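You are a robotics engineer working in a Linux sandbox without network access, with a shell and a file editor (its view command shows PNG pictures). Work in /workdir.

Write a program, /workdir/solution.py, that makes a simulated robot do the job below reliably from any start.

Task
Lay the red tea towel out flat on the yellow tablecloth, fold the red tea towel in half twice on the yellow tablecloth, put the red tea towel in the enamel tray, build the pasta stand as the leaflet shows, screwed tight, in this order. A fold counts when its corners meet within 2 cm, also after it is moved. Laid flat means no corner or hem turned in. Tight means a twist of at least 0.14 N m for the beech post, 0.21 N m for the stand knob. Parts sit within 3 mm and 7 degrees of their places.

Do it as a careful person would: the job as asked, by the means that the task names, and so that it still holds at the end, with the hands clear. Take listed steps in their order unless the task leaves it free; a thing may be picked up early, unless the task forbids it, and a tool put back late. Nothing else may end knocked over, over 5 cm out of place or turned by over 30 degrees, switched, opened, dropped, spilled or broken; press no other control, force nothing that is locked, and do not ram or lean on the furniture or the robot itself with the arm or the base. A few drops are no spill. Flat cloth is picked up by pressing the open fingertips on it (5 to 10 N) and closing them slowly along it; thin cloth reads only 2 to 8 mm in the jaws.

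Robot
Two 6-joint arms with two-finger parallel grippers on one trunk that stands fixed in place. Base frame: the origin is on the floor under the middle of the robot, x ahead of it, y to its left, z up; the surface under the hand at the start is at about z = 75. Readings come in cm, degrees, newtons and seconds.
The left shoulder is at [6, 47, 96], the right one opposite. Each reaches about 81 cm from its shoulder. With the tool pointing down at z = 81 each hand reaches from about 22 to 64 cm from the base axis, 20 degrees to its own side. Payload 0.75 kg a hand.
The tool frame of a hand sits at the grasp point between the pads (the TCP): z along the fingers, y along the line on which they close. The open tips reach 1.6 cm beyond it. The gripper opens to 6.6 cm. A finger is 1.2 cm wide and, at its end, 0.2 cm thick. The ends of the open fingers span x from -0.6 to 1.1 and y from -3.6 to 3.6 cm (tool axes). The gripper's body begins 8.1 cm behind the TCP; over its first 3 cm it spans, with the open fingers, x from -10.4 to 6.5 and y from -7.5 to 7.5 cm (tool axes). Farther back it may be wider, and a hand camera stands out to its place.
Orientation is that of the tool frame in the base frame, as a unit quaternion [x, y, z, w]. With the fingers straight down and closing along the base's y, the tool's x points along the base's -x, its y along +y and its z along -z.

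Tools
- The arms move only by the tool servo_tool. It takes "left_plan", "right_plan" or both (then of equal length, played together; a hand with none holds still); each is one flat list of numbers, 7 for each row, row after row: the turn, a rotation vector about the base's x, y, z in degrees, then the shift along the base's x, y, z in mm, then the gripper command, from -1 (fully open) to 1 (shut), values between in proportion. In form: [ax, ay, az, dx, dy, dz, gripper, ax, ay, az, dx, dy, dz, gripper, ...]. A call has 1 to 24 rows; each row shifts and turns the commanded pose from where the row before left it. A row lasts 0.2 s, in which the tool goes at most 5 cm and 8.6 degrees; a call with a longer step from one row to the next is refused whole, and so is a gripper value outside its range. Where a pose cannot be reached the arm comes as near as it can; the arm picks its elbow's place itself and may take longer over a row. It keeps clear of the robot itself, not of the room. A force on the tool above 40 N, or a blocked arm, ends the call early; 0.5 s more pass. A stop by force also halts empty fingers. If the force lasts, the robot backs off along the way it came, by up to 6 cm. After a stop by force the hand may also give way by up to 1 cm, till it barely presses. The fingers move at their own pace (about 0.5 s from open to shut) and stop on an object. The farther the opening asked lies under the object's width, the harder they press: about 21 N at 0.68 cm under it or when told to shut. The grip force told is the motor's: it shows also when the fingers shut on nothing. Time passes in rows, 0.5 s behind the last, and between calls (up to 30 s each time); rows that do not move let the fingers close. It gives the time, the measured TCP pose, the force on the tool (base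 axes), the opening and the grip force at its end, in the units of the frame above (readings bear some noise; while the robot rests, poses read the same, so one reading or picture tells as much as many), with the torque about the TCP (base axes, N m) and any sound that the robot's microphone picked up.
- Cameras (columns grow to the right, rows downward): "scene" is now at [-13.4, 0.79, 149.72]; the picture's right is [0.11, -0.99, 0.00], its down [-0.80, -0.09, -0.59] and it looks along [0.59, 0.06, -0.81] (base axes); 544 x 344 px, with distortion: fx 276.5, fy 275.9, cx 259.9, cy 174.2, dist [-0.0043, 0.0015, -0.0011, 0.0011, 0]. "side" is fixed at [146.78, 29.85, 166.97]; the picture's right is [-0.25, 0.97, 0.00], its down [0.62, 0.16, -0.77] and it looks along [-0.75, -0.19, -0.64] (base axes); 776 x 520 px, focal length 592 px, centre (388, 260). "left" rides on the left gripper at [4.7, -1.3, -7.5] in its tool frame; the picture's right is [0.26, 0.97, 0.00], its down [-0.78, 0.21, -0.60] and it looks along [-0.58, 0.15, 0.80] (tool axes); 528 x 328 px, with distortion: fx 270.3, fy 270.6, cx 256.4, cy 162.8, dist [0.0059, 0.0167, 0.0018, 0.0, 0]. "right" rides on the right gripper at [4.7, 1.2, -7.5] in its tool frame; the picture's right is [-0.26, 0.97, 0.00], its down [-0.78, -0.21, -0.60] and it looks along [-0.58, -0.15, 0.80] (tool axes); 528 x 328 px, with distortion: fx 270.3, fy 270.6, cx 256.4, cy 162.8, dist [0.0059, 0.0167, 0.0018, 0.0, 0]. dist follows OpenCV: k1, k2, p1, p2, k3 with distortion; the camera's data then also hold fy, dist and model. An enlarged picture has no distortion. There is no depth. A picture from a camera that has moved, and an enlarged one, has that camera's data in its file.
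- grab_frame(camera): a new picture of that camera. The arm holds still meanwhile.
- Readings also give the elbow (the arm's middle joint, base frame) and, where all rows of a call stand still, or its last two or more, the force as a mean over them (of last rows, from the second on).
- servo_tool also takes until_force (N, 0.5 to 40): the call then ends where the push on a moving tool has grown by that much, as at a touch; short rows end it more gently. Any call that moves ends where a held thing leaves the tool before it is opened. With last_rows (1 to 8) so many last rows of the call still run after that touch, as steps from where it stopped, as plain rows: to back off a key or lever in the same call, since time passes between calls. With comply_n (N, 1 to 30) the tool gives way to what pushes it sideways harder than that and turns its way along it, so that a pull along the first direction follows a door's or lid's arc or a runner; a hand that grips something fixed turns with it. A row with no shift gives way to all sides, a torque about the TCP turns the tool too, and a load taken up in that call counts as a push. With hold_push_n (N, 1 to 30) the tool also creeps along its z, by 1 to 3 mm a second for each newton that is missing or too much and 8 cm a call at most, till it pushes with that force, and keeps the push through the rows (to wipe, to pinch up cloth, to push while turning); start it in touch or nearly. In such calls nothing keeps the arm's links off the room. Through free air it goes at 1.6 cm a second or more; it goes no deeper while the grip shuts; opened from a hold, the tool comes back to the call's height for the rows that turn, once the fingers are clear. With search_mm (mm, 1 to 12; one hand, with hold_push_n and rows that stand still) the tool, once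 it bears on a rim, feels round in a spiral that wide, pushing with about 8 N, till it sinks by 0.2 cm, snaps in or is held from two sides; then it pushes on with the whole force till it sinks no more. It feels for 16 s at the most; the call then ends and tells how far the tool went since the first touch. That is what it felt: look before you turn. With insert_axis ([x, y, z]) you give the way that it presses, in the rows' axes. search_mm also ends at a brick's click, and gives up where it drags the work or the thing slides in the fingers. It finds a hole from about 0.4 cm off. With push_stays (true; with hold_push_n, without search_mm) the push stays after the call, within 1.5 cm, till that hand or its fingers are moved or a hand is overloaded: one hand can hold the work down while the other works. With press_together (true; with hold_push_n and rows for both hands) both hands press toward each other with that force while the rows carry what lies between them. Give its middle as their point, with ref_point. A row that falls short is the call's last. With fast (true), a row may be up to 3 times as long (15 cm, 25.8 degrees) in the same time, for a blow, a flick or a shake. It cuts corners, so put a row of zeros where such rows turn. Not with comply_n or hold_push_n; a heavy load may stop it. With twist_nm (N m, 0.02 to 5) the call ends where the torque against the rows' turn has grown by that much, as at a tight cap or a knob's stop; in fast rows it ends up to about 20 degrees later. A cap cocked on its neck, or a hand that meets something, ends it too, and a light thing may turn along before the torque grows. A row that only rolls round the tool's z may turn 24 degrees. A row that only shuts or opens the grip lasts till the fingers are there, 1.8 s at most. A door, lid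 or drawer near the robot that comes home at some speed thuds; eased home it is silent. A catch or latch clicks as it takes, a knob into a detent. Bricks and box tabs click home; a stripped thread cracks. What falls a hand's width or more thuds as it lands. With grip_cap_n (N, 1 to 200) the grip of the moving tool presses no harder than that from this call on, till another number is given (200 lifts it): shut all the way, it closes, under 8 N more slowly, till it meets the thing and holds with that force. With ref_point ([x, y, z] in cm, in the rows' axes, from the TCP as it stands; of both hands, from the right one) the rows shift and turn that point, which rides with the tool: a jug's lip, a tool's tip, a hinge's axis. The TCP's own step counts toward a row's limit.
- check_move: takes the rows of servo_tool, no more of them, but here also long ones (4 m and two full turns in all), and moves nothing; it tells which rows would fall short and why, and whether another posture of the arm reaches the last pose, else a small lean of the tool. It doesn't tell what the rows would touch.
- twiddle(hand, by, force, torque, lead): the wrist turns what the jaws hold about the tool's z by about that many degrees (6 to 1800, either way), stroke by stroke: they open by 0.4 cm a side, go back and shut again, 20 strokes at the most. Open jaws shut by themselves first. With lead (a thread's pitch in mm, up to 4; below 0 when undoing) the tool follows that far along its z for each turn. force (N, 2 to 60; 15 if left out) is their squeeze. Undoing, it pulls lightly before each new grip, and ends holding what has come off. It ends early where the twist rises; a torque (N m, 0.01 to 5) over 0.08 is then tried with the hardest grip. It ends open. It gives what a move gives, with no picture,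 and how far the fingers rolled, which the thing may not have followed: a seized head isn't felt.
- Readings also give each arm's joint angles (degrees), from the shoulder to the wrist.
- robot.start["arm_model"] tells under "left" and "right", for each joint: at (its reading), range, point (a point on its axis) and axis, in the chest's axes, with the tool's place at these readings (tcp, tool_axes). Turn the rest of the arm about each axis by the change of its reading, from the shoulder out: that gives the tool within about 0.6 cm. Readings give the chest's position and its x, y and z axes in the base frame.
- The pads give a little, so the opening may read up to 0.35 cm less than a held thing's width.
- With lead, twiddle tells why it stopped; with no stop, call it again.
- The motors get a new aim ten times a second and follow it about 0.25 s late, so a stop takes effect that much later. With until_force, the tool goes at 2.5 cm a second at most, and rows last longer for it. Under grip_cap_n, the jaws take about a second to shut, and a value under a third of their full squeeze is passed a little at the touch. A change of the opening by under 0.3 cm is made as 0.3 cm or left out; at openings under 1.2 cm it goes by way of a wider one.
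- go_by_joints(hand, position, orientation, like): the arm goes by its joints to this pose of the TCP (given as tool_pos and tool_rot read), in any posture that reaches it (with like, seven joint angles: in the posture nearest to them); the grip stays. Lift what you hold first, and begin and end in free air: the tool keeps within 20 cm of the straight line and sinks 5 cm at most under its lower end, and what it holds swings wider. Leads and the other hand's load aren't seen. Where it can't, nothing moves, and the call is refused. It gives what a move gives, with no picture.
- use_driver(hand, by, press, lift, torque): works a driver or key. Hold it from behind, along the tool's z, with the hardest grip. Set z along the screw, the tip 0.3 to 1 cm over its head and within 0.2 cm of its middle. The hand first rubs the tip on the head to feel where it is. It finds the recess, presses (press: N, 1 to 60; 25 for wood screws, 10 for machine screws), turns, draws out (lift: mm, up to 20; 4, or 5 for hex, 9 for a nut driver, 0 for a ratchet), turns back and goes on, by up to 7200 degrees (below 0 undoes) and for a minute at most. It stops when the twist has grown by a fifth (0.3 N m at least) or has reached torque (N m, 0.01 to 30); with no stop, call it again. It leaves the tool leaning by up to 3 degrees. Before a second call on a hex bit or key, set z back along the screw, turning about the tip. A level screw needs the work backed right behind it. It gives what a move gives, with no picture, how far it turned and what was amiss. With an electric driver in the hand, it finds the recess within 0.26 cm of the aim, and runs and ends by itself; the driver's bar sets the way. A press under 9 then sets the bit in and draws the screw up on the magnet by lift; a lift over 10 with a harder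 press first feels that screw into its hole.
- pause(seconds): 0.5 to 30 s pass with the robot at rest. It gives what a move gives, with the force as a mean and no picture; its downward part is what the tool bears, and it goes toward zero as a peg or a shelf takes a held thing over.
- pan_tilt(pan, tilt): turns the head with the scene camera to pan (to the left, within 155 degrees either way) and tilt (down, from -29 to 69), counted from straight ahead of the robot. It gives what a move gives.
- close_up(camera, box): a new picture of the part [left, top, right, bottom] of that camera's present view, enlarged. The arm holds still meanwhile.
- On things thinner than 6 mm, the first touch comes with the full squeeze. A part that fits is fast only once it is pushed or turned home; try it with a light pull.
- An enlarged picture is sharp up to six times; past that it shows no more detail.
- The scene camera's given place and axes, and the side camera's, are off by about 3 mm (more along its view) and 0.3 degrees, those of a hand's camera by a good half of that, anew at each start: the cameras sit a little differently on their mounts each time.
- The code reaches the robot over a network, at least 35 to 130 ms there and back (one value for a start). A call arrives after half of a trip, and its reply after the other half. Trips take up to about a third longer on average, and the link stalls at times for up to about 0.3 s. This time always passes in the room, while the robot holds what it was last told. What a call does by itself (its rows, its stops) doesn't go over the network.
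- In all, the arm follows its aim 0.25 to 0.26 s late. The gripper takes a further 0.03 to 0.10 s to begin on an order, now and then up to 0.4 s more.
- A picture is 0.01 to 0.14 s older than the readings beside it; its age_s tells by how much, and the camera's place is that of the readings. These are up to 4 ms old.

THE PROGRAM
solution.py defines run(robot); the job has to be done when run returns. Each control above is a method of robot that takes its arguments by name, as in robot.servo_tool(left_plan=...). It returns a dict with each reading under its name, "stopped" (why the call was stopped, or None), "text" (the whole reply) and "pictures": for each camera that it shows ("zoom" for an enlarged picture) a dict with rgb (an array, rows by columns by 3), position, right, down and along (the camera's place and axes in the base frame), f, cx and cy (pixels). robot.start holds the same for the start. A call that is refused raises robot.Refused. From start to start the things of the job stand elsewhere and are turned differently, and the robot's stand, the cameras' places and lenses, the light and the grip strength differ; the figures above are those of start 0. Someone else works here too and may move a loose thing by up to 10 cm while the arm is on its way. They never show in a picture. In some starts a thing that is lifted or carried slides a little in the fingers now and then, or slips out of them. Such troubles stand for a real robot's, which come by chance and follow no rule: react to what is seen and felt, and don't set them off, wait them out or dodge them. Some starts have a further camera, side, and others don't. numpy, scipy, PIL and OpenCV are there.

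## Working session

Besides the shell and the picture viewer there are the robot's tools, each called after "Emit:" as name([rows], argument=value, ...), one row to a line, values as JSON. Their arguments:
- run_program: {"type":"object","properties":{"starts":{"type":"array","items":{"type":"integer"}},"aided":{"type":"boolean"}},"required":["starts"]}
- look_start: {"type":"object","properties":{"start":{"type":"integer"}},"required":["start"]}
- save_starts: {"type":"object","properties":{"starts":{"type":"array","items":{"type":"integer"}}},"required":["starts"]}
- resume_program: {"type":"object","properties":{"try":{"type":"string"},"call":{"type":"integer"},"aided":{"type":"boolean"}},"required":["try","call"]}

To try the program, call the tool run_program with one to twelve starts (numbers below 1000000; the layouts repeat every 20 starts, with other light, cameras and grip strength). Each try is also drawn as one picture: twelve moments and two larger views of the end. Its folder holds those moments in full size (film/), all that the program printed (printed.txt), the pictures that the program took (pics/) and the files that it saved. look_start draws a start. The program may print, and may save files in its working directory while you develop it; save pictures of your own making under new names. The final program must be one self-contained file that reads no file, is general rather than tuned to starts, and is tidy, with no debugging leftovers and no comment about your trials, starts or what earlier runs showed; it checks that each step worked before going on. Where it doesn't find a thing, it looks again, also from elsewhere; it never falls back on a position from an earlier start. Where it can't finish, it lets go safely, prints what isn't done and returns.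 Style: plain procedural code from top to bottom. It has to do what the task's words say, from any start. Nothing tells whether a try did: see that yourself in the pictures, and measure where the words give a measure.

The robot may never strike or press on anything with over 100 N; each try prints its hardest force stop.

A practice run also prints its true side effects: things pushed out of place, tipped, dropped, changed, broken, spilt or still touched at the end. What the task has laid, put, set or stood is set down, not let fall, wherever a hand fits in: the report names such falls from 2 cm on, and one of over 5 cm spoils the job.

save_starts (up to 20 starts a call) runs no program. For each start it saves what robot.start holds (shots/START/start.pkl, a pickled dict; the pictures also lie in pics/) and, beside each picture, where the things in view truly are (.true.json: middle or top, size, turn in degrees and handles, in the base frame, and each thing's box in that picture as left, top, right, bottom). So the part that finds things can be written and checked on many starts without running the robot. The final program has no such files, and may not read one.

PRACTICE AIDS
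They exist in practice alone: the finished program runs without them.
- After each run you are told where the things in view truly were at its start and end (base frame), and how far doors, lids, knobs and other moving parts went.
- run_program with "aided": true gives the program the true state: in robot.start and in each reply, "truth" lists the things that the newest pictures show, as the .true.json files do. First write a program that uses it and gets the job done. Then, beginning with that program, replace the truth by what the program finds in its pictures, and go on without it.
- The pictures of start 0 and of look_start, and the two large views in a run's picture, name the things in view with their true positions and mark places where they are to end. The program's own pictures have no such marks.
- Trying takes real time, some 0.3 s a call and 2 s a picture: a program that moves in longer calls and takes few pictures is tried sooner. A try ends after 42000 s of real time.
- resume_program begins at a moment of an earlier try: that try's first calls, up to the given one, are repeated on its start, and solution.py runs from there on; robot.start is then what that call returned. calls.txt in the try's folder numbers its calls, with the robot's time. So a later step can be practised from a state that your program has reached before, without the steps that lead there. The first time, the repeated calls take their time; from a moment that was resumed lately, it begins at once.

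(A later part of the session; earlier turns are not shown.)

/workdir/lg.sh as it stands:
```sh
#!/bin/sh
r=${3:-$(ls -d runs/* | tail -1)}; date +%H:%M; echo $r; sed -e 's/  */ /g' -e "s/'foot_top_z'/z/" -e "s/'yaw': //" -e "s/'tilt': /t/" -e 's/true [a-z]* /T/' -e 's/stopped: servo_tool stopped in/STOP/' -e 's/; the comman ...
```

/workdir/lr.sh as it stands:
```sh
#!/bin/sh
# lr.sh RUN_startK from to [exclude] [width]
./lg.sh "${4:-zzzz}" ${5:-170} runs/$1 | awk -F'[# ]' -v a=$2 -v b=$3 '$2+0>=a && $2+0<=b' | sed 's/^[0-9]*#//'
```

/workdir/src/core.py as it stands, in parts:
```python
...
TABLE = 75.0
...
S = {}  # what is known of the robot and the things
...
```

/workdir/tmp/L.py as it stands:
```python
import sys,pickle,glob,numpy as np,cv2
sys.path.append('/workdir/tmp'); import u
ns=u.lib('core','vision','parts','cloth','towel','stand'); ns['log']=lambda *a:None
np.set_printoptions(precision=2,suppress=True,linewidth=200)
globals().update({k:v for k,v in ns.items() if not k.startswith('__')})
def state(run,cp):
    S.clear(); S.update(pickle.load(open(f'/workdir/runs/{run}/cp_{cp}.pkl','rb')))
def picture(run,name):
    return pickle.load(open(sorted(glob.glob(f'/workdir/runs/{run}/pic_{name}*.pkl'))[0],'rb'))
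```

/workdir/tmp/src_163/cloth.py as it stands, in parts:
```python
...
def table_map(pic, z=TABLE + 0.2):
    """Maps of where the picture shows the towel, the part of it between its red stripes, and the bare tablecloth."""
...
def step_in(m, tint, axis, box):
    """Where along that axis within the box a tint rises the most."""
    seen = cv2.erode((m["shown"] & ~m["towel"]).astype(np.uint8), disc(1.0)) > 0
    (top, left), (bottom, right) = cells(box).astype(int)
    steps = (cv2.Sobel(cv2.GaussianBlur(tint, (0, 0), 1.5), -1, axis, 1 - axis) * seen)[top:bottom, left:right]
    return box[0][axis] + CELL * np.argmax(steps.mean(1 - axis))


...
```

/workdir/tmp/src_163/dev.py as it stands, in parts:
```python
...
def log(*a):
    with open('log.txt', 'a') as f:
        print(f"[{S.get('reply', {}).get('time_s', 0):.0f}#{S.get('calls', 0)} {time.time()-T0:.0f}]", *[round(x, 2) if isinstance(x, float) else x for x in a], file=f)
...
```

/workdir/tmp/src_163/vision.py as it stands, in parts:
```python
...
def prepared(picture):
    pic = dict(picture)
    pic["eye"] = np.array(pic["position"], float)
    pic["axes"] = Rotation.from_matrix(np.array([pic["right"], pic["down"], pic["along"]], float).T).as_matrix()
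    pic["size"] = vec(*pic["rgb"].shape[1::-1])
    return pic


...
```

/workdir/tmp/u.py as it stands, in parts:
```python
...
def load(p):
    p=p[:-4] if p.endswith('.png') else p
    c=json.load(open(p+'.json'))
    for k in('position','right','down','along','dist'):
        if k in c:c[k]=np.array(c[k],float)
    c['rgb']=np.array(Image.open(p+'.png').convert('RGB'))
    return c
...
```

```bash
cd /workdir && ./lr.sh 164_start334 473 499 'stroked|bear' 200 | cut -c1-190; ./lr.sh 164_start338 330 420 'stroked|bear|exact|pat' 200 | grep -A60 overhang | cut -c1-190 | head -42; ls runs/164_start334 | grep 'pic_04[89]'; cat tmp/vv.py
```

```text
474 rim 0.17
474 tray (array([53.6 , 60.12, 75.]), np.float64(87.0))
478 seen 27.3 32.4 75.1 | 28.2 32.2 75.3 | 27.4 31.6 75.4 | 29.2 33.4 75.4 | open 0.26 top 77.7 seen (26.6 14.1) (40.5 13.3) (41.5 32.2) (27.6 33.0)
478 overhang 77.2 tip [28.39 32.15 75.] yaw 87 [-0.36 47.98 0.]
478 seen 27.3 32.4 75.1 | 28.2 32.2 75.3 | 27.4 31.6 75.4 | 29.2 33.4 75.4 | open 0.26 top 77.7 
480 vacated 0.0
482 bear left [31.4 27.7 75.7] t-0.15 o0.0 F[-3.8 2.1 6.7] right [27. -11.8 93.2] t-1.09 o0.0 F[3.2 5.2 -0.7]
484 stroked left [31.8 50.9 75.9] t-1.05 o0.0 F[-3.4 -3.2 7.8] right [27. -11.8 93.2] t-1.09 o0.0 F[2.7 5.3 -0.4]
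486 stroked left [31.5 75.6 76.2] t0.16 o0.0 F[-3. -6.1 6.2] right [27. -11.8 93.2] t-1.08 o0.0 F[3.6 6. -0.7]
489 overhang 77.2 tip [30.12 81.34 75.] yaw 67 [-0.44 -0.48 0.]
489 seen 29.7 77.3 71.0 | 30.1 80.5 73.0 | 29.0 80.2 73.4 | 31.6 80.8 72.9 | open 0.27 top 77.7 
490 yaw 46
490 before left [24.6 78.5 74.4] t-53.49 o6.59 F[-1.2 -4.8 3.7] right [27. -11.8 93.2] t-1.08 o0.0 F[3.1 5.1 -0.3]
491 before 29.7 77.3 71.0 | 30.1 80.5 73.0 | 29.0 80.2 73.4 | 31.6 80.8 72.9 | open 0.27 top 77.7 
492 round left [30.9 78. 74.7] t-53.62 o6.59 F[-1.3 -2.1 -1.8] right [27. -11.8 93.2] t-1.08 o0.0 F[3.7 4.9 -0.5]
493 round 29.9 77.0 71.2 | 30.1 80.5 73.0 | 29.0 80.2 73.4 | 31.6 80.8 72.9 | open 0.27 top 77.7 
495 clamped left [31.2 78.5 75.3] t-53.68 o0.68 F[0.4 1.2 1.5] right [27. -11.8 93.2] t-1.08 o0.0 F[3.1 4.9 -0.5]
496 ERR CLAMPED W4.7 01:4.2(0.9,-4.1,-0.3) 03:4.7(-0.5,-4.7,-0.4) 02:4.5(2.2,-3.8,-0.9)
498 hangs left [30.7 71.1 99.7] t-27.99 o0.5 F[-0. 0.2 -3.8] right [27. -11.8 93.2] t-1.09 o0.0 F[3.2 4.8 -0.6]
498 ERR HANGS W4.4 01:4.0(0.4,-1.9,-3.5) 03:4.4(-1.0,-2.0,-3.8) 02:4.3(1.6,-1.1,-3.8)
498 hangs 30.6 70.5 98.2 | 30.2 72.5 101.7 | 29.0 71.7 102.0 | 31.6 72.5 102.0 | open 0.11 top 102.0 
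499 rim 0.18
499 tray [53.6 60. 75.] 87.0
388 overhang 80.4 tip [27.03 32.05 75.] yaw 84 [1.63 51.43 0.]
388 seen 26.1 32.5 75.4 | 26.4 32.8 75.4 | 25.9 32.6 75.6 | 27.2 33.5 76.6 | open 0.27 top 76.9 
390 vacated 0.0
392 bear left [29.7 27.5 75.1] t0.13 o0.0 F[1. -0.4 4.2] right [26.4 -12.4 93.7] t-1.21 o0.0 F[3. 4.8 -1.1]
394 stroked left [30.5 52.5 75.1] t-1.20 o0.0 F[-4.6 -3.6 8.3] right [26.4 -12.4 93.7] t-1.21 o0.0 F[3.9 4.8 -1.2]
396 stroked left [31.9 78.8 75.2] t0.29 o0.0 F[-4.6 -6.8 6.7] right [26.4 -12.4 93.7] t-1.21 o0.0 F[3.4 4.4 -1.2]
399 overhang 80.4 tip [33.29 84.01 75.] yaw 44 [-1.13 0.12 0.]
399 seen 30.9 84.5 73.9 | 31.3 84.8 74.1 | 31.1 85.0 74.2 | 32.1 85.0 74.9 | open 0.28 top 76.8 
400 yaw 54
400 before left [28. 81.9 74.] t-53.42 o6.57 F[-1.2 -6.3 4.2] right [26.4 -12.4 93.7] t-1.21 o0.0 F[3.5 4.9 -0.3]
401 before 30.9 84.5 73.9 | 31.3 84.8 74.1 | 31.1 85.0 74.2 | 32.1 85.0 74.9 | open 0.28 top 76.8 
404 round left [33.8 81.5 74.9] t-53.77 o6.57 F[-8.5 9.3 2.5] right [26.4 -12.4 93.7] t-1.21 o0.0 F[3.4 4.3 -1.9]
405 round 30.9 84.5 73.9 | 31.3 84.8 74.1 | 31.1 85.0 74.2 | 32.1 85.0 74.9 | open 0.28 top 76.8 
407 clamped left [33.8 81.4 74.3] t-53.50 o1.82 F[-5.4 9.6 -0.9] right [26.4 -12.5 93.7] t-1.21 o0.0 F[2.9 4.5 -1.2]
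408 ERR CLAMPED W1.3 01:0.3(-0.2,-0.2,0.0) 03:1.3(-1.0,-0.5,-0.6) 02:0.5(0.0,-0.5,-0.2)
410 hangs left [35.1 73.6 100.5] t-29.57 o0.4 F[-0.6 -0.5 -4.3] right [26.4 -12.5 93.7] t-1.21 o0.0 F[2.8 4.5 -1.1]
410 ERR HANGS W1.1 01:0.2(-0.2,0.0,-0.1) 03:1.1(-1.1,0.1,-0.3) 02:0.5(-0.1,0.0,-0.5)
410 hangs 32.6 75.8 103.3 | 32.8 75.8 103.4 | 32.7 75.8 103.8 | 33.7 75.8 103.6 | open 0.11 top 103.8 
411 rim 0.19
411 tray [53.6 61.6 75.] 87.6
413 carried left [61.2 50.4 99.7] t-24.79 o0.4 F[-7.3 1.1 -2.6] right [26.4 -12.5 93.7] t-1.22 o0.0 F[3.2 4.6 -1.2]
413 ERR CARRIED W1.3 01:0.2(-0.2,-0.1,-0.1) 03:1.3(-1.0,-0.8,-0.2) 02:0.5(-0.1,0.1,-0.5)
413 carried 59.0 51.0 102.7 | 59.2 51.1 102.8 | 59.1 51.0 103.2 | 60.0 51.9 102.9 | open 0.11 top 103.2 
414 carried left [55.2 59.1 88.1] t-27.23 o0.4 F[1.7 -0.6 2.] right [26.4 -12.5 93.7] t-1.22 o0.0 F[2.6 4.5 -1.1]
414 ERR CARRIED W1.3 01:0.2(-0.2,-0.1,-0.1) 03:1.3(-1.0,-0.8,-0.2) 02:0.5(-0.1,0.1,-0.5)
414 carried 52.6 59.8 91.0 | 52.8 59.9 91.1 | 52.7 59.6 91.5 | 53.6 60.5 91.2 | open 0.18 top 91.5 
415 carried left [49.6 66.8 78.4] t-3.04 o0.43 F[1.3 0.1 2.2] right [26.4 -12.5 93.7] t-1.22 o0.0 F[4.1 4.6 -0.9]
415 ERR CARRIED W1.3 01:0.2(-0.2,0.0,-0.1) 03:1.2(-1.2,0.0,-0.1) 02:0.5(0.0,0.3,-0.4)
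415 carried 47.2 67.2 81.6 | 47.4 67.2 81.7 | 47.2 67.0 82.0 | 48.4 67.2 81.7 | open 0.24 top 82.0 
419 ERR IN W1.3 01:0.3(-0.1,0.1,-0.3) 03:1.1(-0.7,-0.9,-0.1) 02:0.8(-0.1,0.0,-0.8)
419 in 44.6 69.5 77.5 | 44.7 69.5 77.8 | 44.7 69.5 78.3 | 45.3 70.5 77.6 | open 0.27 top 78.3 
419 checkpoint in
pic_0480_scene.pkl
pic_0489_left.pkl
pic_0491_left.pkl
pic_0493_left.pkl
pic_0496_left.pkl
pic_0499_scene.pkl
# vv.py COLS W run:pattern ... : raw pictures of several runs
import sys,pickle,glob,numpy as np,cv2,os
os.path.exists("/workdir/tmp/m.png") and os.remove("/workdir/tmp/m.png")
cols,W=int(sys.argv[1]),int(sys.argv[2]);ims=[]
for a in sys.argv[3:]:
    r,n,*sl=a.split(':',2);fs=sorted(glob.glob(f'/workdir/runs/{r}*/pic_*{n}.pkl'))
    for f in eval(f"fs[{sl[0]}]") if sl else fs:
        p=pickle.load(open(f,'rb'));p=p['rgb'] if isinstance(p,dict) else p
        im=cv2.resize(np.ascontiguousarray(p[...,::-1]).astype(np.uint8),(W,int(W*.64)),interpolation=cv2.INTER_AREA);cv2.putText(im,r+' '+os.path.basename(f)[4:-4],(4,14),0,.5,(255,0,0));ims.append(im)
while len(ims)%cols: ims.append(ims[0]*0)
cv2.imwrite('/workdir/tmp/m.png',np.vstack([np.hstack(ims[i:i+cols]) for i in range(0,len(ims),cols)]))
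```

```bash
cd /workdir && for d in runs/164_start*; do echo "${d##*start} $(grep -h '] overhang' $d/log.txt | tail -1 | cut -d' ' -f4-12) | $(grep -h '] before [0-9]' $d/log.txt | cut -d' ' -f4-19) $(grep -h ' clamped left' $d/log.txt | sed -E 's/.*left (\[[^]]*\]).*right.*/\1/')"; done; grep -n "AREA =" src/*.py | head -3; sed -n 1,171p src/cloth.py
```

```text
320 76.6 tip [31.52 79.43 75.  ] yaw 64 | 31.8 79.5 72.2 | 31.7 80.2 74.3 | 30.0 79.5 74.8 | 31.4 79.8 77.1 | [32.6 77.5 75.6]
321 77.2 tip [31.03 80.84 75.  ] yaw 58 | 31.0 79.7 71.9 | 31.0 80.2 73.4 | 30.2 79.2 75.5 | 31.1 81.0 75.1 | [32.  78.3 75.2]
323  |  
327 76.8 tip [30.8  80.37 75.  ] yaw | 30.4 78.5 71.9 | 30.2 80.3 73.8 | 29.4 79.5 74.3 | 31.0 80.5 74.7 | [32.  78.  75.4]
332 76.8 tip [32.03 79.96 75.  ] yaw 57 | 30.8 78.2 72.1 | 30.5 80.0 73.7 | 29.7 79.8 73.9 | 31.0 80.7 74.3 | [32.8 77.8 75.3]
333 76.8 tip [31.52 79.45 75.  ] yaw 59 | 26.0 76.3 75.1 | 29.8 79.0 72.2 | 27.1 79.0 71.6 | 31.6 80.8 74.3 | [32.5 77.7 75.3]
334 77.2 tip [30.12 81.34 75.  ] yaw 67 | 29.7 77.3 71.0 | 30.1 80.5 73.0 | 29.0 80.2 73.4 | 31.6 80.8 72.9 | [31.2 78.5 75.3]
335 77.0 tip [30.76 80.64 75.  ] yaw 56 | 30.7 79.0 71.6 | 30.4 80.2 73.5 | 30.1 80.5 73.6 | 31.3 80.8 74.3 | [31.8 77.9 75.2]
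336 77.6 tip [30.9  80.79 75.  ] yaw | 30.1 80.0 72.2 | 30.0 80.0 73.4 | 29.5 79.8 74.0 | 30.9 80.5 73.7 | [32.1 78.6 75.5]
337 71.4 tip [29.27 74.41 75.  ] yaw 68 | 28.8 74.5 73.6 | 28.9 74.7 73.8 | 27.4 74.8 73.8 | 29.1 75.5 75.1 | [30.2 72.1 74.9]
338 80.4 tip [33.29 84.01 75.  ] yaw 44 | 30.9 84.5 73.9 | 31.3 84.8 74.1 | 31.1 85.0 74.2 | 32.1 85.0 74.9 | [33.8 81.4 74.3]
339 76.2 tip [31.58 79.36 75.  ] yaw 54 | 31.0 79.8 73.1 | 30.8 80.0 75.0 | 30.5 79.5 75.7 | 32.1 80.2 76.7 | [32.4 77.3 75.2]


# ---------------------------------------------------------------- seeing the towel

AREA, CELL = ((16, 80), (-2, 88)), 0.2
TOWEL, STRIPE = (38.0, 28.0), 3.0
TRAY, RIM = (24.6, 19.1), 2.9


def disc(radius):
    n = 2 * int(round(radius / CELL)) + 1
    return cv2.getStructuringElement(cv2.MORPH_ELLIPSE, (n, n))


def cells(points):
    """Rows and columns in a map of the area."""
    return (np.asarray(points)[..., :2] - vec(AREA[0][0], AREA[1][0])) / CELL


def places(cells, z=TABLE):
    xy = np.asarray(cells) * CELL + vec(AREA[0][0], AREA[1][0])
    return np.concatenate([xy, np.full_like(xy[..., :1], z)], -1)


def largest(mask):
    """The outline of the largest patch of a map, as rows and columns."""
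    outlines = cv2.findContours(mask.astype(np.uint8), cv2.RETR_EXTERNAL, cv2.CHAIN_APPROX_NONE)[0]
    return max(outlines, key=cv2.contourArea)[:, 0, ::-1] if outlines else np.zeros((0, 2), int)


def filled(outline, like):
    return cv2.fillPoly(np.zeros(like.shape[:2], np.uint8), [np.round(outline[:, ::-1]).astype(np.int32)], 1) > 0


def tints(rgb, shown):
    """How much redder, bluer and lighter than the tablecloth each place is."""
    r, g, b = np.log(cv2.GaussianBlur(rgb.astype(np.float32) + 6, (0, 0), 0.7)).transpose(2, 0, 1)
    yellow = shown & (r - g < 0.35) & (g - b > 0.2) & (r > 4.7)
    return [c - np.median(c[yellow if yellow.any() else shown]) for c in (r - g, b - g, r)]


def table_map(pic, z=TABLE + 0.2):
    """Maps of where the picture shows the towel, the part of it between its red stripes, and the bare tablecloth."""
    rgb, _, shown = top_view(pic, z, CELL, AREA)
    redder, bluer, lighter = tints(rgb, shown)
    red = shown & (redder > 0.3) & (bluer > 0.12) & (lighter > -1.1)
    checks = largest(cv2.morphologyEx(red.astype(np.uint8), cv2.MORPH_CLOSE, disc(1.3)))
    towel = core = np.zeros_like(red)
    if len(checks) > 40:
        core = filled(checks, red)
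        near = cv2.dilate(core.astype(np.uint8), disc(1.8)) > 0
        usual = np.median(bluer[core])
        glare = np.interp(rgb[..., 1], (222, 245), (0, 0.1))
        pale = (bluer > 0.55 * usual + glare) & (bluer < usual + 0.09) & (lighter > -0.33)
        towel = filled(largest(cv2.morphologyEx((core | near & pale).astype(np.uint8), cv2.MORPH_OPEN, disc(0.2))), red)
    bare = shown & (abs(redder) < 0.2) & (bluer < 0.13 + 0.25 * np.minimum(lighter, 0))
    return dict(towel=towel, checks=core, bare=bare, shown=shown, tints=(redder, bluer, lighter))


def four_corners(outline):
    """The four points of an outline that span the most of it, counter-clockwise from above."""
    hull = outline[ConvexHull(outline).vertices].astype(float)
    gap = hull[None] - hull[:, None]
    side = gap[:, :, None, 0] * gap[:, None, :, 1] - gap[:, :, None, 1] * gap[:, None, :, 0]
    a, c = np.unravel_index(np.argmax(side.max(2) - side.min(2)), side.shape[:2])
    return hull[[a, side[a, c].argmin(), c, side[a, c].argmax()]]


def open_corner(m, where):
    """Where the four corners of the twice folded towel are, judged by its creases, and the bearing of its stripes; where is the map of it."""
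    points, red = places(np.argwhere(where)), m["tints"][0][where]
    yaw = max(range(25, 115), key=lambda yaw: abs((red - red.mean()) @ np.exp(2j * np.pi / STRIPE * points @ rot(yaw * UP))).sum())
    creases = np.percentile(points @ rot(yaw * UP), 4, axis=0)
    return rot(yaw * UP) @ (creases + vec(TOWEL[0] / 2 - 1.2, TOWEL[1] / 2 - 1.2, 0)), yaw


def corner_at(outline, guess, a, b):
    """The corner near guess whose edges leave it along a and b, and how much of its tip is missing; or None."""
    near = outline[np.linalg.norm(outline - guess, axis=1) < 10]
    if len(near) < 30:
        return None
    tip, sides = near[np.argmin(near @ (a + b))], []
    for along, inward in ((a, b), (b, a)):
        far, off = (outline - tip) @ along, (outline - tip) @ inward
        on = (far > 3) & (far < 8) & (abs(off) < 3)
        if on.sum() < 12:
            return None
        slope, first = np.polyfit(far[on], off[on], 1)
        sides.append((tip + first * inward, along + slope * inward))
    (p, u), (q, v) = sides
    corner = p + u * np.linalg.lstsq(np.c_[u, -v], q - p, rcond=None)[0][0]
    return corner, np.linalg.norm(near - corner, axis=1).min()


def sharp_corners(outline, corners):
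    """The corners of a four-sided outline more exactly, and how much is missing of their tips."""
    found = [corner_at(outline, corners[k], unit(corners[k - 1] - corners[k]), unit(corners[k - 3] - corners[k])) or (corners[k], 9.0) for k in range(4)]
    return np.array([p if cut < 2 else corner for (p, cut), corner in zip(found, corners)]), vec(*(cut for _, cut in found))


def sides_of(corners):
    return np.linalg.norm(np.roll(corners, -1, 0) - corners, axis=1)


def edge_at(outline, point, inward):
    """Where the line through point along inward enters the outline."""
    along = ((outline - point) @ inward)[abs((outline - point) @ np.cross(UP, inward)) < 0.8]
    need(len(along), "the towel's edge is not to be seen")
    return point + along.min() * inward


def stripes_at(m, edge, inward, deep):
    """How the towel's stripes lie that deep inside a point of its edge: a complex number that turns once as they shift inward by one."""
    off, red = places(np.argwhere(m["towel"]), edge[2]) - edge, m["tints"][0][m["towel"]]
    weights = np.exp(-np.sum((off - deep * inward) ** 2, 1) / 2.9)
    return np.average((red - np.average(red, weights=weights)) * np.exp(2j * np.pi * (off @ inward) / STRIPE), weights=weights)


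def stripes_along(towel, k):
    """The same for the whole edge of the flat towel that begins at its corner k."""
    a, b = towel["corners"][k:k + 2]
    inward = np.cross(UP, unit(b - a))
    return np.mean([stripes_at(towel["map"], edge_at(towel["outline"], point, inward), inward, 2) for point in np.linspace(a, b, 10)[1:-1]])


def step_in(m, tint, axis, box):
    """Where along that axis within the box a tint rises the most."""
    seen = cv2.erode((m["shown"] & ~m["towel"]).astype(np.uint8), disc(1.0)) > 0
    (top, left), (bottom, right) = cells(box).astype(int)
    steps = (cv2.Sobel(cv2.GaussianBlur(tint, (0, 0), 1.5), -1, axis, 1 - axis) * seen)[top:bottom, left:right]
    return box[0][axis] + CELL * np.argmax(steps.mean(1 - axis))


def free_area(m):
    """Where the table begins along x, and where the board with the stand's parts ends along y."""
    _, bluer, lighter = m["tints"]
    return step_in(m, lighter, 0, ((17, 8), (30, 60))) + 0.3, step_in(m, lighter / 3 - bluer, 1, ((30, -1), (56, 20))) + 0.3


def tray_in(pic):
    """The middle of the tray and the way its length points, found by its blue rim; or None."""
    m = table_map(pic, TABLE + RIM)
    redder, bluer, lighter = m["tints"]
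    blue = cv2.morphologyEx(bluer - redder - lighter / 3, cv2.MORPH_TOPHAT, disc(0.8))
    blue = np.minimum(blue, 0.2) * (m["shown"] & ~m["towel"] & (bluer > 0.2) & (cv2.dilate(lighter, disc(0.8)) > -0.6))
    tries = []
    for yaw in range(-45, 135, 3):
        rim = np.zeros((161, 161), np.float32)
        rim[tuple(np.round(80 + border(ORIGIN, yaw, TRAY, 2)[:, :2] / CELL).astype(int).T)] = 1
        fit = cv2.filter2D(cv2.GaussianBlur(blue, (0, 0), 2), -1, rim, borderType=cv2.BORDER_CONSTANT)
        tries.append((places(cv2.minMaxLoc(fit)[3][::-1]), yaw))
    for blur in (2, 0.6):
        scores = sample(cv2.GaussianBlur(blue, (0, 0), blur), cells([border(*t, TRAY, 2) for t in tries])[..., ::-1]).mean(1)
        best, line = tries[np.argmax(scores)], np.arange(-4, 5) * 0.12
        tries = [(best[0] + vec(x, y, 0), best[1] + 5 * a) for x in line for y in line for a in line]
    log('rim', float(scores.max()))
    return best if scores.max() > 0.09 else None


def rectangle(middle, yaw, size):
    """Corners counter-clockwise from the near right one."""
    return middle + np.array([a * size[0] * heading(yaw) + b * size[1] * heading(yaw + 90) for a, b in ((-1, -1), (1, -1), (1, 1), (-1, 1))]) / 2


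def border(middle, yaw, size, gap=0.0):
    """Points along the sides of a rectangle, but not within gap of its corners."""
    corners = rectangle(middle, yaw, size)
    ends = [(a + gap * unit(b - a), b - gap * unit(b - a)) for a, b in zip(corners, np.roll(corners, -1, 0))]
    return np.vstack([np.linspace(a, b, 14) for a, b in ends])
```

```bash
cd /workdir && python3 tmp/vv.py 3 420 164_start338:038?_left 164_start338:0399_left 164_start334:0489_left 164_start334:0491_left 164_start334:0493_left 164_start334:0496_left
```

```text
(no output)
```

View /workdir/tmp/m.png

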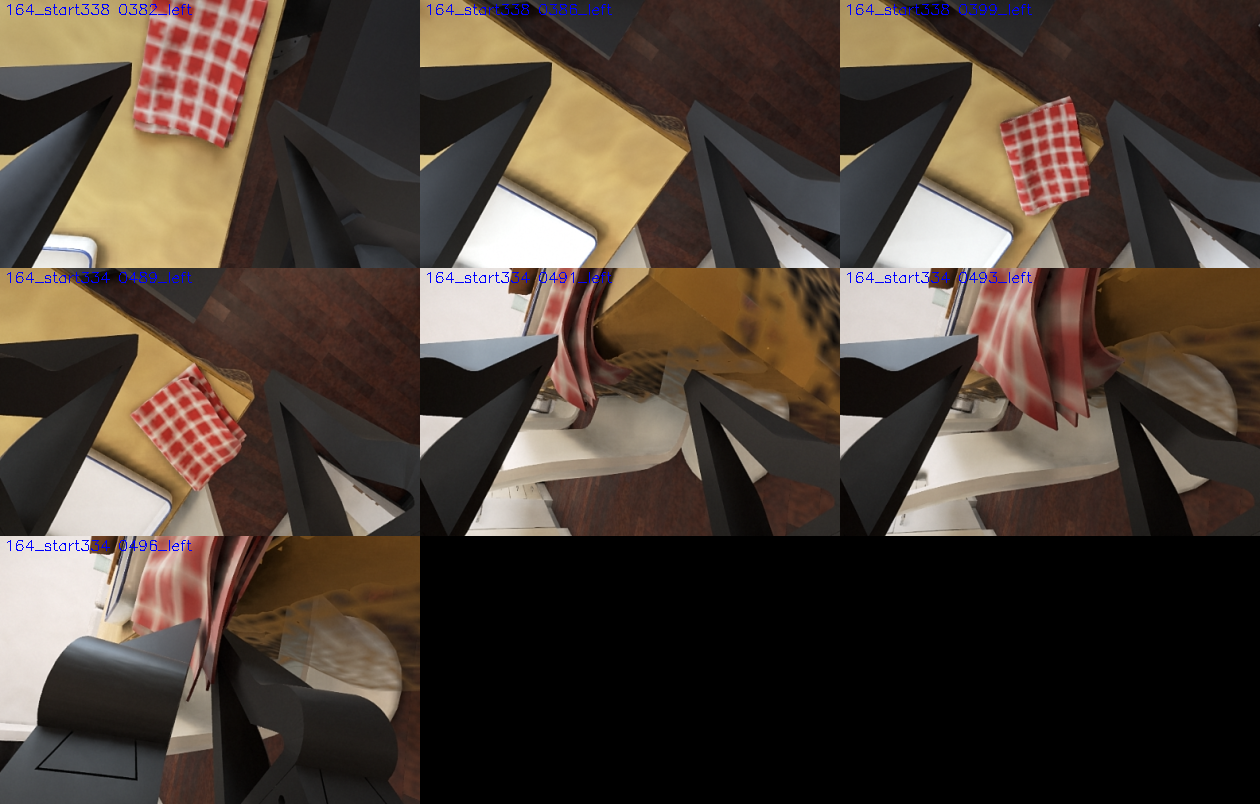

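```bash
cd /workdir && grep -n "^def look" -A34 src/vision.py; grep -n "^def park" -A14 src/*.py | grep -v "^src/\(e\|s[0-9]\|t[0-9]\)" | cut -d- -f3- | head -16; grep -n "^HEAD\|^VIEWS" -A1 src/parts.py src/vision.py; ls shots | tr '\n' ' '; cat > tmp/sd2.py <<'EOF'
from L import *
import glob
for d in sorted(glob.glob('/workdir/shots/*'),key=lambda s:int(s.split('/')[-1]))[:24]:
    st=pickle.load(open(d+'/start.pkl','rb'))
    pic=prepared(st['pictures']['scene'])
    m=table_map(pic,TABLE)
    print(d.split('/')[-1],*['%.1f'%step_in(m,np.float32(~m['bare']),1,((a,62),(b,87))) for a,b in ((25,45),(56,78),(25,78))],end=' | ')
EOF
cd tmp && python3 sd2.py
```

```text
323:def look(camera, points=None, margin=1.0):
324-    """A new picture; with points, enlarged to show them and margin cm round them."""
325-    if points is not None:
326-        view, points = whole_view(camera), np.atleast_2d(points)
327-        pixels = project(view, points)
328-        room = margin * view["f"] / norm(points.mean(0) - view["eye"])
329-        low, high = np.maximum(pixels.min(0) - room, 0), np.minimum(pixels.max(0) + room, view["size"])
330-        share = max(((high - low) / view["size"]).max(), 1 / 6)
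331-        if share < 0.85:
332-            size = share * view["size"]
333-            corner = np.clip((low + high - size) / 2, 0, view["size"] - size)
334-            box = [int(v) for v in np.r_[corner, corner + size].round()]
335-            return aimed(camera, call("close_up", camera=camera, box=box)["pictures"]["zoom"])
336-    return aimed(camera, call("grab_frame", camera=camera)["pictures"][camera])
337-
338-
339-def point_head(pan, tilt):
340-    call("pan_tilt", pan=pan, tilt=tilt)
341-    S["lens"]["scene"] = prepared(call("grab_frame", camera="scene")["pictures"]["scene"])
342-
343-
344-def viewpoint(hand, target, yaw, lean, distance, slant=22):
345-    """The tool pose from which the hand camera has target at that distance, clear of the fingers."""
346-    R = tool(yaw, lean)
347-    eye = S["mount"][hand]["eye"]
348-    way = unit(vec(-np.tan(np.radians(slant)), -eye[1] / 9, 1))
349-    return target - R @ (eye + distance * way), R
350-
351-
352-def park(*hands, height=TABLE + 20):
353-    """Takes hands up and out of the scene camera's way."""
354-    sides = {hand: np.sign(shoulder(hand)[1]) for hand in hands or HANDS}
355-    travel({hand: (shoulder(hand) + vec(25, 8 * side, 9), tool(15 * side)) for hand, side in sides.items()}, height)
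src/vision.py:352:def park(*hands, height=TABLE + 20):
    """Takes hands up and out of the scene camera's way."""
    sides = {hand: np.sign(shoulder(hand)[1]) for hand in hands or HANDS}
    travel({hand: (shoulder(hand) + vec(25, 8 * side, 9), tool(15 * side)) for hand, side in sides.items()}, height)
src/parts.py:206:HEAD = 8, 50  # pan and tilt from which the scene camera sees the whole work area
src/parts.py-207-
--
src/parts.py:224:VIEWS = dict(right=((3, 0, 0, 0, 25), (3, 2, 95, 0, 25), (3, 10, 50, 30, 30), (0, -6, -35, 10, 22), (5, -2, 130, 0, 23), (5, 0, -60, -10, 27), (0, 10, 75, 40, 28)),
src/parts.py-225-             left=((3, 10, -50, 0, 24), (3, 10, -120, 5, 26), (0, 8, -80, 30, 34), (3, 13, 5, 0, 25), (3, 10, -40, 30, 30), (3, 14, -90, 0, 27), (3, 14, -165, 0, 25)))
0 1 10 11 12 13 14 15 16 17 18 19 2 3 4 5 6 7 8 9 0 76.6 76.4 76.4 | 1 75.6 75.6 75.6 | 2 76.2 76.0 76.2 | 3 76.0 75.4 75.4 | 4 75.8 75.4 75.6 | 5 76.4 75.6 75.8 | 6 71.4 71.0 71.2 | 7 74.8 74.6 74.6 | 8 76.0 76.2 76.2 | 9 75.4 75.0 75.2 | 10 71.0 70.2 70.6 | 11 75.0 74.8 74.8 | 12 76.2 75.8 76.0 | 13 76.4 75.8 76.0 | 14 75.4 75.2 75.2 | 15 75.6 75.4 75.4 | 16 75.6 75.2 75.2 | 17 71.0 70.8 71.0 | 18 81.8 81.2 81.4 | 19 76.4 75.6 75.8 | 
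```

```bash
cd /workdir/tmp && cat > sd3.py <<'EOF'
from L import *
import glob,re
def nums(s): return np.array([float(x) for x in re.findall(r'-?\d+\.?\d*',s)])
for d in sorted(glob.glob('/workdir/runs/164_start*')):
    run=d.split('/')[-1]; ls=open(d+'/log.txt').read().split('\n')
    ks=[k for k,l in enumerate(ls) if '] overhang' in l]
    if not ks: continue
    state(run,'even2'); out=[]
    for k in (ks[-1],):
        n=int(ls[k].split('#')[1].split()[0]); m=table_map(picture(run,'%04d_left'%n),TABLE)
        side=nums(ls[k].split(']',1)[1]); c=nums(ls[k+1].split(']',1)[1])[:12].reshape(4,3)
        e=step_in(m,m['tints'][2],0,((S['edge']-3,side[0]-25),(S['edge']+3,side[0]-5)))+.3
        print(run,'edge %.1f seen-edge %.1f side %.1f tip-true'%(S['edge'],e-S['edge'],side[0]),(side[1:3]-c[1:,:2].mean(0)).round(1), S['errors']['left'])
EOF
python3 sd3.py
```

```text
164_start320 edge 22.5 seen-edge 0.1 side 76.6 tip-true [ 0.5 -0.4] [ 0.35  0.27 -0.01 -1.7   1.07  2.77  0.57 -0.32 -0.36  0.61 -1.08 -0.21  0.07 -0.11]
164_start321 edge 22.1 seen-edge 0.5 side 77.2 tip-true [0.3 0.7] [-0.06 -0.02 -0.38  0.73 -0.78  2.   -0.53  0.54 -0.19  0.28 -0.08 -0.04  0.05 -0.05]
164_start327 edge 22.1 seen-edge -0.1 side 76.8 tip-true [0.6 0.3] [ 0.28 -0.1  -0.26 -0.82 -2.19 -1.68 -0.93 -0.16 -0.08  0.42 -0.16 -0.44 -0.06  0.13]
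164_start332 edge 22.7 seen-edge 0.3 side 76.8 tip-true [ 1.6 -0.2] [ 0.   -0.31  0.38  0.38  0.04  2.42  0.87  0.3   0.    0.26 -0.23 -0.1  -0.13 -0.02]
164_start333 edge 22.5 seen-edge -0.5 side 76.8 tip-true [ 2.  -0.2] [-0.24 -0.66 -0.14 -0.1  -0.03 -2.58  0.18  0.09 -0.11  0.26  0.56 -0.38  0.12 -0.18]
164_start334 edge 22.1 seen-edge -0.7 side 77.2 tip-true [-0.1  0.8] [-0.01  0.04 -0.17 -0.21 -1.33 -0.57 -1.03 -0.01  0.53  0.53  0.04 -0.36 -0.27  0.29]
164_start335 edge 21.3 seen-edge 0.1 side 77.0 tip-true [0.2 0.1] [ 0.62 -0.23 -0.74 -1.08  0.81  1.7  -0.62  0.   -0.07  0.5   0.63 -0.37  0.1   0.04]
164_start336 edge 21.9 seen-edge 0.1 side 77.6 tip-true [0.8 0.7] [ 0.23 -0.34 -0.22  0.18  0.98  2.32  0.06  0.64  0.15  0.68  0.2  -0.18  0.05  0.16]
164_start337 edge 21.9 seen-edge -0.3 side 71.4 tip-true [ 0.8 -0.6] [ 0.87  0.14 -0.19 -1.61  1.52 -2.08  0.26 -0.15 -0.37  0.34 -0.42  0.01 -0.06 -0.11]
164_start338 edge 22.5 seen-edge 0.3 side 80.4 tip-true [ 1.8 -0.9] [ 0.02 -0.19 -0.79  1.77  0.57 -0.99  0.2  -0.38 -0.65 -0.02 -0.08 -0.19  0.16 -0.26]
164_start339 edge 21.9 seen-edge 0.1 side 76.2 tip-true [ 0.4 -0.5] [ 0.32 -0.2  -0.19 -1.05 -0.16  2.73 -0.34 -0.3  -0.33  0.14 -0.02 -0.21  0.15 -0.13]
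```

```bash
cd /workdir && n=$(grep -n "stand is not where" runs/164_start334/log.txt | head -1 | cut -d: -f1); sed -n "$((n-22)),$((n+12))p" runs/164_start334/log.txt | cut -c1-200; ls runs/164_start334 | grep 'pic_' | tail -44 | head -8
```

```text
[1489#907 2871]   feed -0.88 -0.05 -0.05 0.38 -7.74 0.01
[1490#908 2873]   feed -0.48 -0.09 0.08 0.45 -8.01 0.0
[1491#909 2875]   feed -0.15 0.02 -0.13 0.16 -5.23 0.01
[1492#910 2878]   feed -1.05 -0.11 -0.22 0.19 8.99 0.0
[1493#911 2880]   feed -0.75 0.01 0.23 0.38 -6.57 0.0
[1494#912 2883]   feed -0.52 0.01 0.12 0.37 -7.11 0.01
[1495#913 2885]   feed -0.12 -0.02 0.01 0.32 -7.87 0.0
[1496#914 2887]   feed 0.23 0.0 0.02 0.3 -7.69 0.01
[1496#915 2889]   feed 0.59 0.08 0.01 0.26 -7.87 0.01
[1497#916 2891]   feed 1.27 0.06 -0.0 0.28 -9.12 0.01
[1498#917 2893]   feed 1.63 0.06 0.02 0.2 -9.44 0.01
[1499#918 2896]   feed 1.88 0.03 0.05 0.17 -13.73 0.26
[1503#922 2907]    stand None [-0.21  0.03 -0.21] -117.88 0.71 0.85
[1503#922 2908]    see_rods [ 1.   -1.   -1.   -0.   -0.   -0.   -1.    0.54] [-0.4   0.3  -0.55 -0.6   0.9   1.6   0.5   1.65]
[1503#922 2908]    rods -117:1.66/91
[1503#922 2908]    TURNS 34 89 -76
[1503#922 2908] checkpoint rod0
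[1507#924 2919]     lifted left [ 41.7  19.7 101.7] t0.00 o2.77 F[10.9 -5.3 -1.3] right [ 36.8   2.9 102.5] t1.36 o3.46 F[4.1 7.6 0.7]
[1510#925 2925]   roll 89.46 88.37 [0.48, 0.24, 0.11] [ 6.1 -3.8  0.9] [ 41.01  19.78 103.44] [-0.6  -0.86  0.  ] 2.81
[1512#927 2933]     lowered left [ 41.2  19.7 101.9] t-0.11 o2.81 F[-3.8  1.1  9.5] right [ 36.8   2.9 102.5] t1.36 o3.46 F[ 3.9  6.3 -0.5]
[1516#930 2944]    stand None [-1.29  0.39 -0.15] 153.46 1.06 0.31
[1516#931 2946]    stand left [-0.18  0.45  0.04] 158.48 0.38 0.15
[1516#933 2948] AGAIN the stand is not where it was
[1519#936 2954]    stand None [-0.3  -0.18 -0.05] 157.08 0.33 0.31
[1519#937 2956]    stand left [-0.41 -0.13  0.13] 156.14 1.46 0.11
[1519#939 2958] AGAIN the stand is not where it was
[1522#942 2964]    stand None [-0.24 -0.07 -0.02] 156.55 0.4 0.32
[1522#943 2966]    stand left [-0.36 -0.09  0.08] 153.65 1.48 0.12
[1522#948 2971] AGAIN the stand is not where it was
[1526#951 2977]    stand None [-0.3   0.02 -0.05] 156.01 0.63 0.32
[1526#952 2980]    stand left [-0.4   0.01  0.02] 154.47 1.39 0.11
[1526#954 2982] AGAIN the stand is not where it was
[1529#957 2987]    stand None [ 0.04 -0.48  0.02] 161.0 0.61 0.33
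[1529#958 2988]    stand left [-0.49  0.11  0.09] 155.78 1.13 0.12
[1529#960 2990] AGAIN the stand is not where it was
pic_0987_scene.pkl
pic_0988_left.pkl
pic_0989_scene.pkl
pic_0990_scene.pkl
pic_0993_scene.pkl
pic_0994_left.pkl
pic_0995_scene.pkl
pic_0996_scene.pkl
```

```bash
cd /workdir && python3 tmp/vv.py 3 500 164_start334:0930_scene 164_start334:0931_left 164_start334:0932_scene; grep -n "^def fit(" -B62 -A62 src/vision.py | cut -d- -f2- | sed -n 1,125p; grep -n "^def search" -A42 src/parts.py | cut -d- -f2-
```

```text
    eye, points, ways = pic["eye"], [np.zeros((0, 3))], [np.zeros((0, 3))]

    def count(length, at):
        return int(np.clip(length * pic["f"] / max(norm(at - eye), 3) / spacing, 4, 120))

    for s in shapes:
        lines = list(s.get("lines", ()))
        for a, b, r in s.get("tubes", ()):
            axis = unit(b - a)
            toward = eye - a - axis * ((eye - a) @ axis)
            c = min(r / (norm(toward) + 1e-9), 1)
            for side in (-1, 1):
                offset = r * (c * unit(toward) + side * np.sqrt(1 - c * c) * np.cross(axis, unit(toward)))
                lines.append((a + offset, b + offset))
        for a, b in lines:
            n = count(norm(b - a), (a + b) / 2)
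            points.append(a + np.outer((np.arange(n) + 0.5) / n, b - a))
            ways.append(np.tile(unit(b - a), (n, 1)))
        for c, axis, r in s.get("circles", ()):
            u, v = across(axis)
            angles = np.linspace(0, 2 * np.pi, max(16, count(6.3 * r, c)), endpoint=False)
            points.append(c + r * (np.outer(np.cos(angles), u) + np.outer(np.sin(angles), v)))
            ways.append(np.outer(-np.sin(angles), u) + np.outer(np.cos(angles), v))
    points, ways = np.vstack(points), np.vstack(ways)
    pixels = project(pic, points)
    keep = inside(pic, pixels, 3) & ~hidden(points, eye, [*shapes, *covers, *pic.get("covers", ())])
    points, ways, pixels = points[keep], ways[keep], pixels[keep]
    along = unit(project(pic, points + 0.01 * ways) - pixels)
    return points, pixels, along[:, ::-1] * (1, -1)


def slopes(pic, blur=1.2):
    """The picture's colour gradients, in a scale that weighs dark and bright parts alike."""
    if ("slopes", blur) not in pic:
        rgb = np.sqrt(pic["rgb"].astype(np.float32) + 8)
        grey = rgb.mean(-1)
        layers = cv2.GaussianBlur(np.dstack([grey, 1.5 * (rgb[..., 0] - rgb[..., 1]), 1.2 * (rgb[..., 1] - rgb[..., 2])]), (0, 0), blur)
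        pic["slopes", blur] = [cv2.Sobel(layers, cv2.CV_32F, *d, scale=blur / 8) for d in ((1, 0), (0, 1))]
    return pic["slopes", blur]


def edge_strength(pic, pixels, normals, blur=1.2):
    """How clearly an edge with the given normal runs through each pixel, from 0 to 1."""
    gx, gy = (sample(g, pixels) for g in slopes(pic, blur))
    nx, ny = normals[..., :1], normals[..., 1:]
    through = np.linalg.norm(gx * nx + gy * ny, axis=-1)
    aside = np.linalg.norm(gy * nx - gx * ny, axis=-1)
    strength = np.maximum(through - 1.2 * aside, 0)
    return strength / (strength + 0.22), through


def best_shift(pic, pixels, normals, reach):
    """The shift of up to reach pixels that lays most of the given edge points on edges."""
    step = max(1.5, reach / 14)
    blur = max(1.2, round(step * 0.7))
    line = np.arange(-reach, reach + 0.1, step)
    shifts = np.stack(np.meshgrid(line, line), -1).reshape(-1, 2)
    every = slice(None, None, len(pixels) // 200 + 1)
    score = edge_strength(pic, shifts[:, None] + pixels[every], normals[None, every], blur)[0].mean(1)
    return shifts[np.argmax(score * (1 - 0.1 * (shifts ** 2).sum(1) / reach ** 2))], step


183:def fit(pics, shapes, p, R, loose, reach, covers=(), frame=LEVEL):
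    """Moves the shapes from the pose p, R onto the edges in the pictures.

    loose gives how far off the pose may be along (cm) and about (degrees) the axes of frame, and
    reach how far to search (cm). Returns the pose, the share of the outline that was found, and how
    firmly the edges hold each of the six ways to move.
    """
    loose = np.array(loose, float) + 1e-4
    p0, R0, x = np.array(p, float), R, np.zeros(6)
    reaches = [reach * pic["f"] / norm(p0 - pic["eye"]) for pic in pics]
    share, widths = 0.0, None
    for turn in range(10):
        p, R = p0 + frame @ x[:3], rot(frame @ x[3:]) @ R0
        now = placed(shapes, p, R)
        rows, gaps, weights, found = [], [], [], []
        for k, pic in enumerate(pics):
            points, pixels, normals = edges(pic, now, covers)
            if len(points) < 8:
                continue
            moves = [np.tile(a, (len(points), 1)) for a in frame.T] + [np.radians(np.cross(a, points - p)) for a in frame.T]
            rows.append(np.stack([((project(pic, points + 0.01 * m) - pixels) * normals).sum(1) * 100 for m in moves], 1))
            if turn == 0:
                shift, step = best_shift(pic, pixels, normals, max(reaches[k], 3))
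                widths = max(widths or 0, 3 * step, min(reaches[k] / 3, 14))
                gaps.append(normals @ shift)
                weights.append(np.ones(len(points)))
                continue
            width = max(widths * 0.7 ** (turn - 1), 2.0)
            offsets = np.arange(-np.ceil(2 * width), np.ceil(2 * width) + 0.1, 0.5)
            strength, slope = edge_strength(pic, pixels[:, None] + offsets[:, None] * normals[:, None], normals[:, None])
            peak = (slope >= np.roll(slope, 1, 1)) & (slope >= np.roll(slope, -1, 1))
            peak[:, [0, -1]] = False
            best = np.argmax(peak * strength * np.exp(-0.5 * (offsets / width) ** 2), 1)
            each = np.arange(len(points))
            a, b, c = (slope[each, np.clip(best + d, 0, len(offsets) - 1)] for d in (-1, 0, 1))
            gap = offsets[best] + 0.25 * np.clip((a - c) / (a - 2 * b + c - 1e-9), -1, 1)
            weight = (peak * strength)[each, best]
            gaps.append(gap)
            weights.append(weight ** 2 / (1 + (2 * gap / width) ** 2))
            found.append((weight > 0.25) & (abs(gap) < 2))
        if not rows:
            return p0, R0, 0.0, np.zeros((6, 6))
        A, gaps, weights = np.vstack(rows), np.concatenate(gaps), np.concatenate(weights) * 0.5
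        prior, firmness = 1 / loose ** 2, A.T @ (A * weights[:, None])
        x += np.linalg.solve(firmness + np.diag(prior), A.T @ (weights * gaps) - prior * x)
        share = float(np.concatenate(found).mean()) if found else 0.0
    return p0 + frame @ x[:3], rot(frame @ x[3:]) @ R0, share, firmness


# ---------------------------------------------------------------- the hands as the cameras see them

def finger_edges(opening):
    lines = []
    for side in (-1, 1):
        near, far, root, outer, back = (vec(x, side * (opening / 2 + y), z) for x, y, z in (
            (0.84, 0, 1.6), (-0.13, 0, 1.6), (-1.76, 0.45, -3), (0.84, 0.17, 1.6), (1.41, 1.4, -1.2)))
        lines += [(near + 0.15 * (far - near), far + 0.15 * (near - far)),
                  (far + 0.06 * (root - far), root), (outer + 0.06 * (back - outer), back)]
    return [dict(lines=lines)]


def finger_bodies(opening):
    bodies = []
123:def search(pics, kind, count=1, taken=()):
    """Finds up to count parts of a kind in pictures of the scene camera, other than at the taken poses, and checks each in a close-up."""
    hopes = [c for pic in pics for c in candidates(pic, kind, count + len(taken) + 4) if not any(overlap(kind, c, t) for t in taken)]
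    found, views = [], []
    for p, R, score in sorted(hopes, key=lambda c: -c[2])[:count + 6]:
        if len(found) == count and score + 0.95 < found[-1][2] or any(overlap(kind, (p, R), f) for f in found):
            continue
        points = extent(kind, p, R)
        view = next((v for v in views if inside(v, project(v, points), 8).all()), None) or look("scene", points, 3)
        views.append(view)
        p, R, share = refine([view], kind, p, R)
        if share > CLEAR[kind] and right_colour(view, kind, p, R):
            found = sorted(found + [(p, R, score + share)], key=lambda f: -f[2])[:count]
    return [f[:2] for f in found]


def shapes_of(name):
    """The foot goes with all that is built on it."""
    return SHAPES[kind_of(name)] + (S["built"] if name == "foot" else [])


def known_shapes(but=None):
    return [s for name, (p, R) in S["parts"].items() if name != but for s in placed(shapes_of(name), p, R)]


def kind_of(name):
    return name.split()[0]


# ---------------------------------------------------------------- finding the arms' errors

def sight(pic, reach):
    """Notes where the known parts put the camera of a hand's picture."""
    centre = np.mean([p for p, _ in S["parts"].values()], 0)
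    shapes, tries = placed(known_shapes(), -centre, LEVEL), []
    for roll in (0, -2.5, 2.5, -5, 5)[:5 if reach > 1.5 else 1]:
        tries.append(fit([pic], shapes, centre, rot(roll * pic["axes"][:, 2]), (1, 1, 1, 4, 4, 4), reach))
    p, R, share, firmness = fit([pic], shapes, *max(tries, key=lambda t: t[2])[:2], (2, 2, 2, 6, 6, 6), 0.2)
    values, vectors = np.linalg.eigh(firmness)
    weight = vectors * np.sqrt(1 / (1 / np.maximum(values, 1e-6) + 0.06 ** 2))
    pic["sight"] = (R.T @ (pic["eye"] - p) + centre, R.T @ pic["axes"], centre, weight) if share > 0.5 else None
    return share
```

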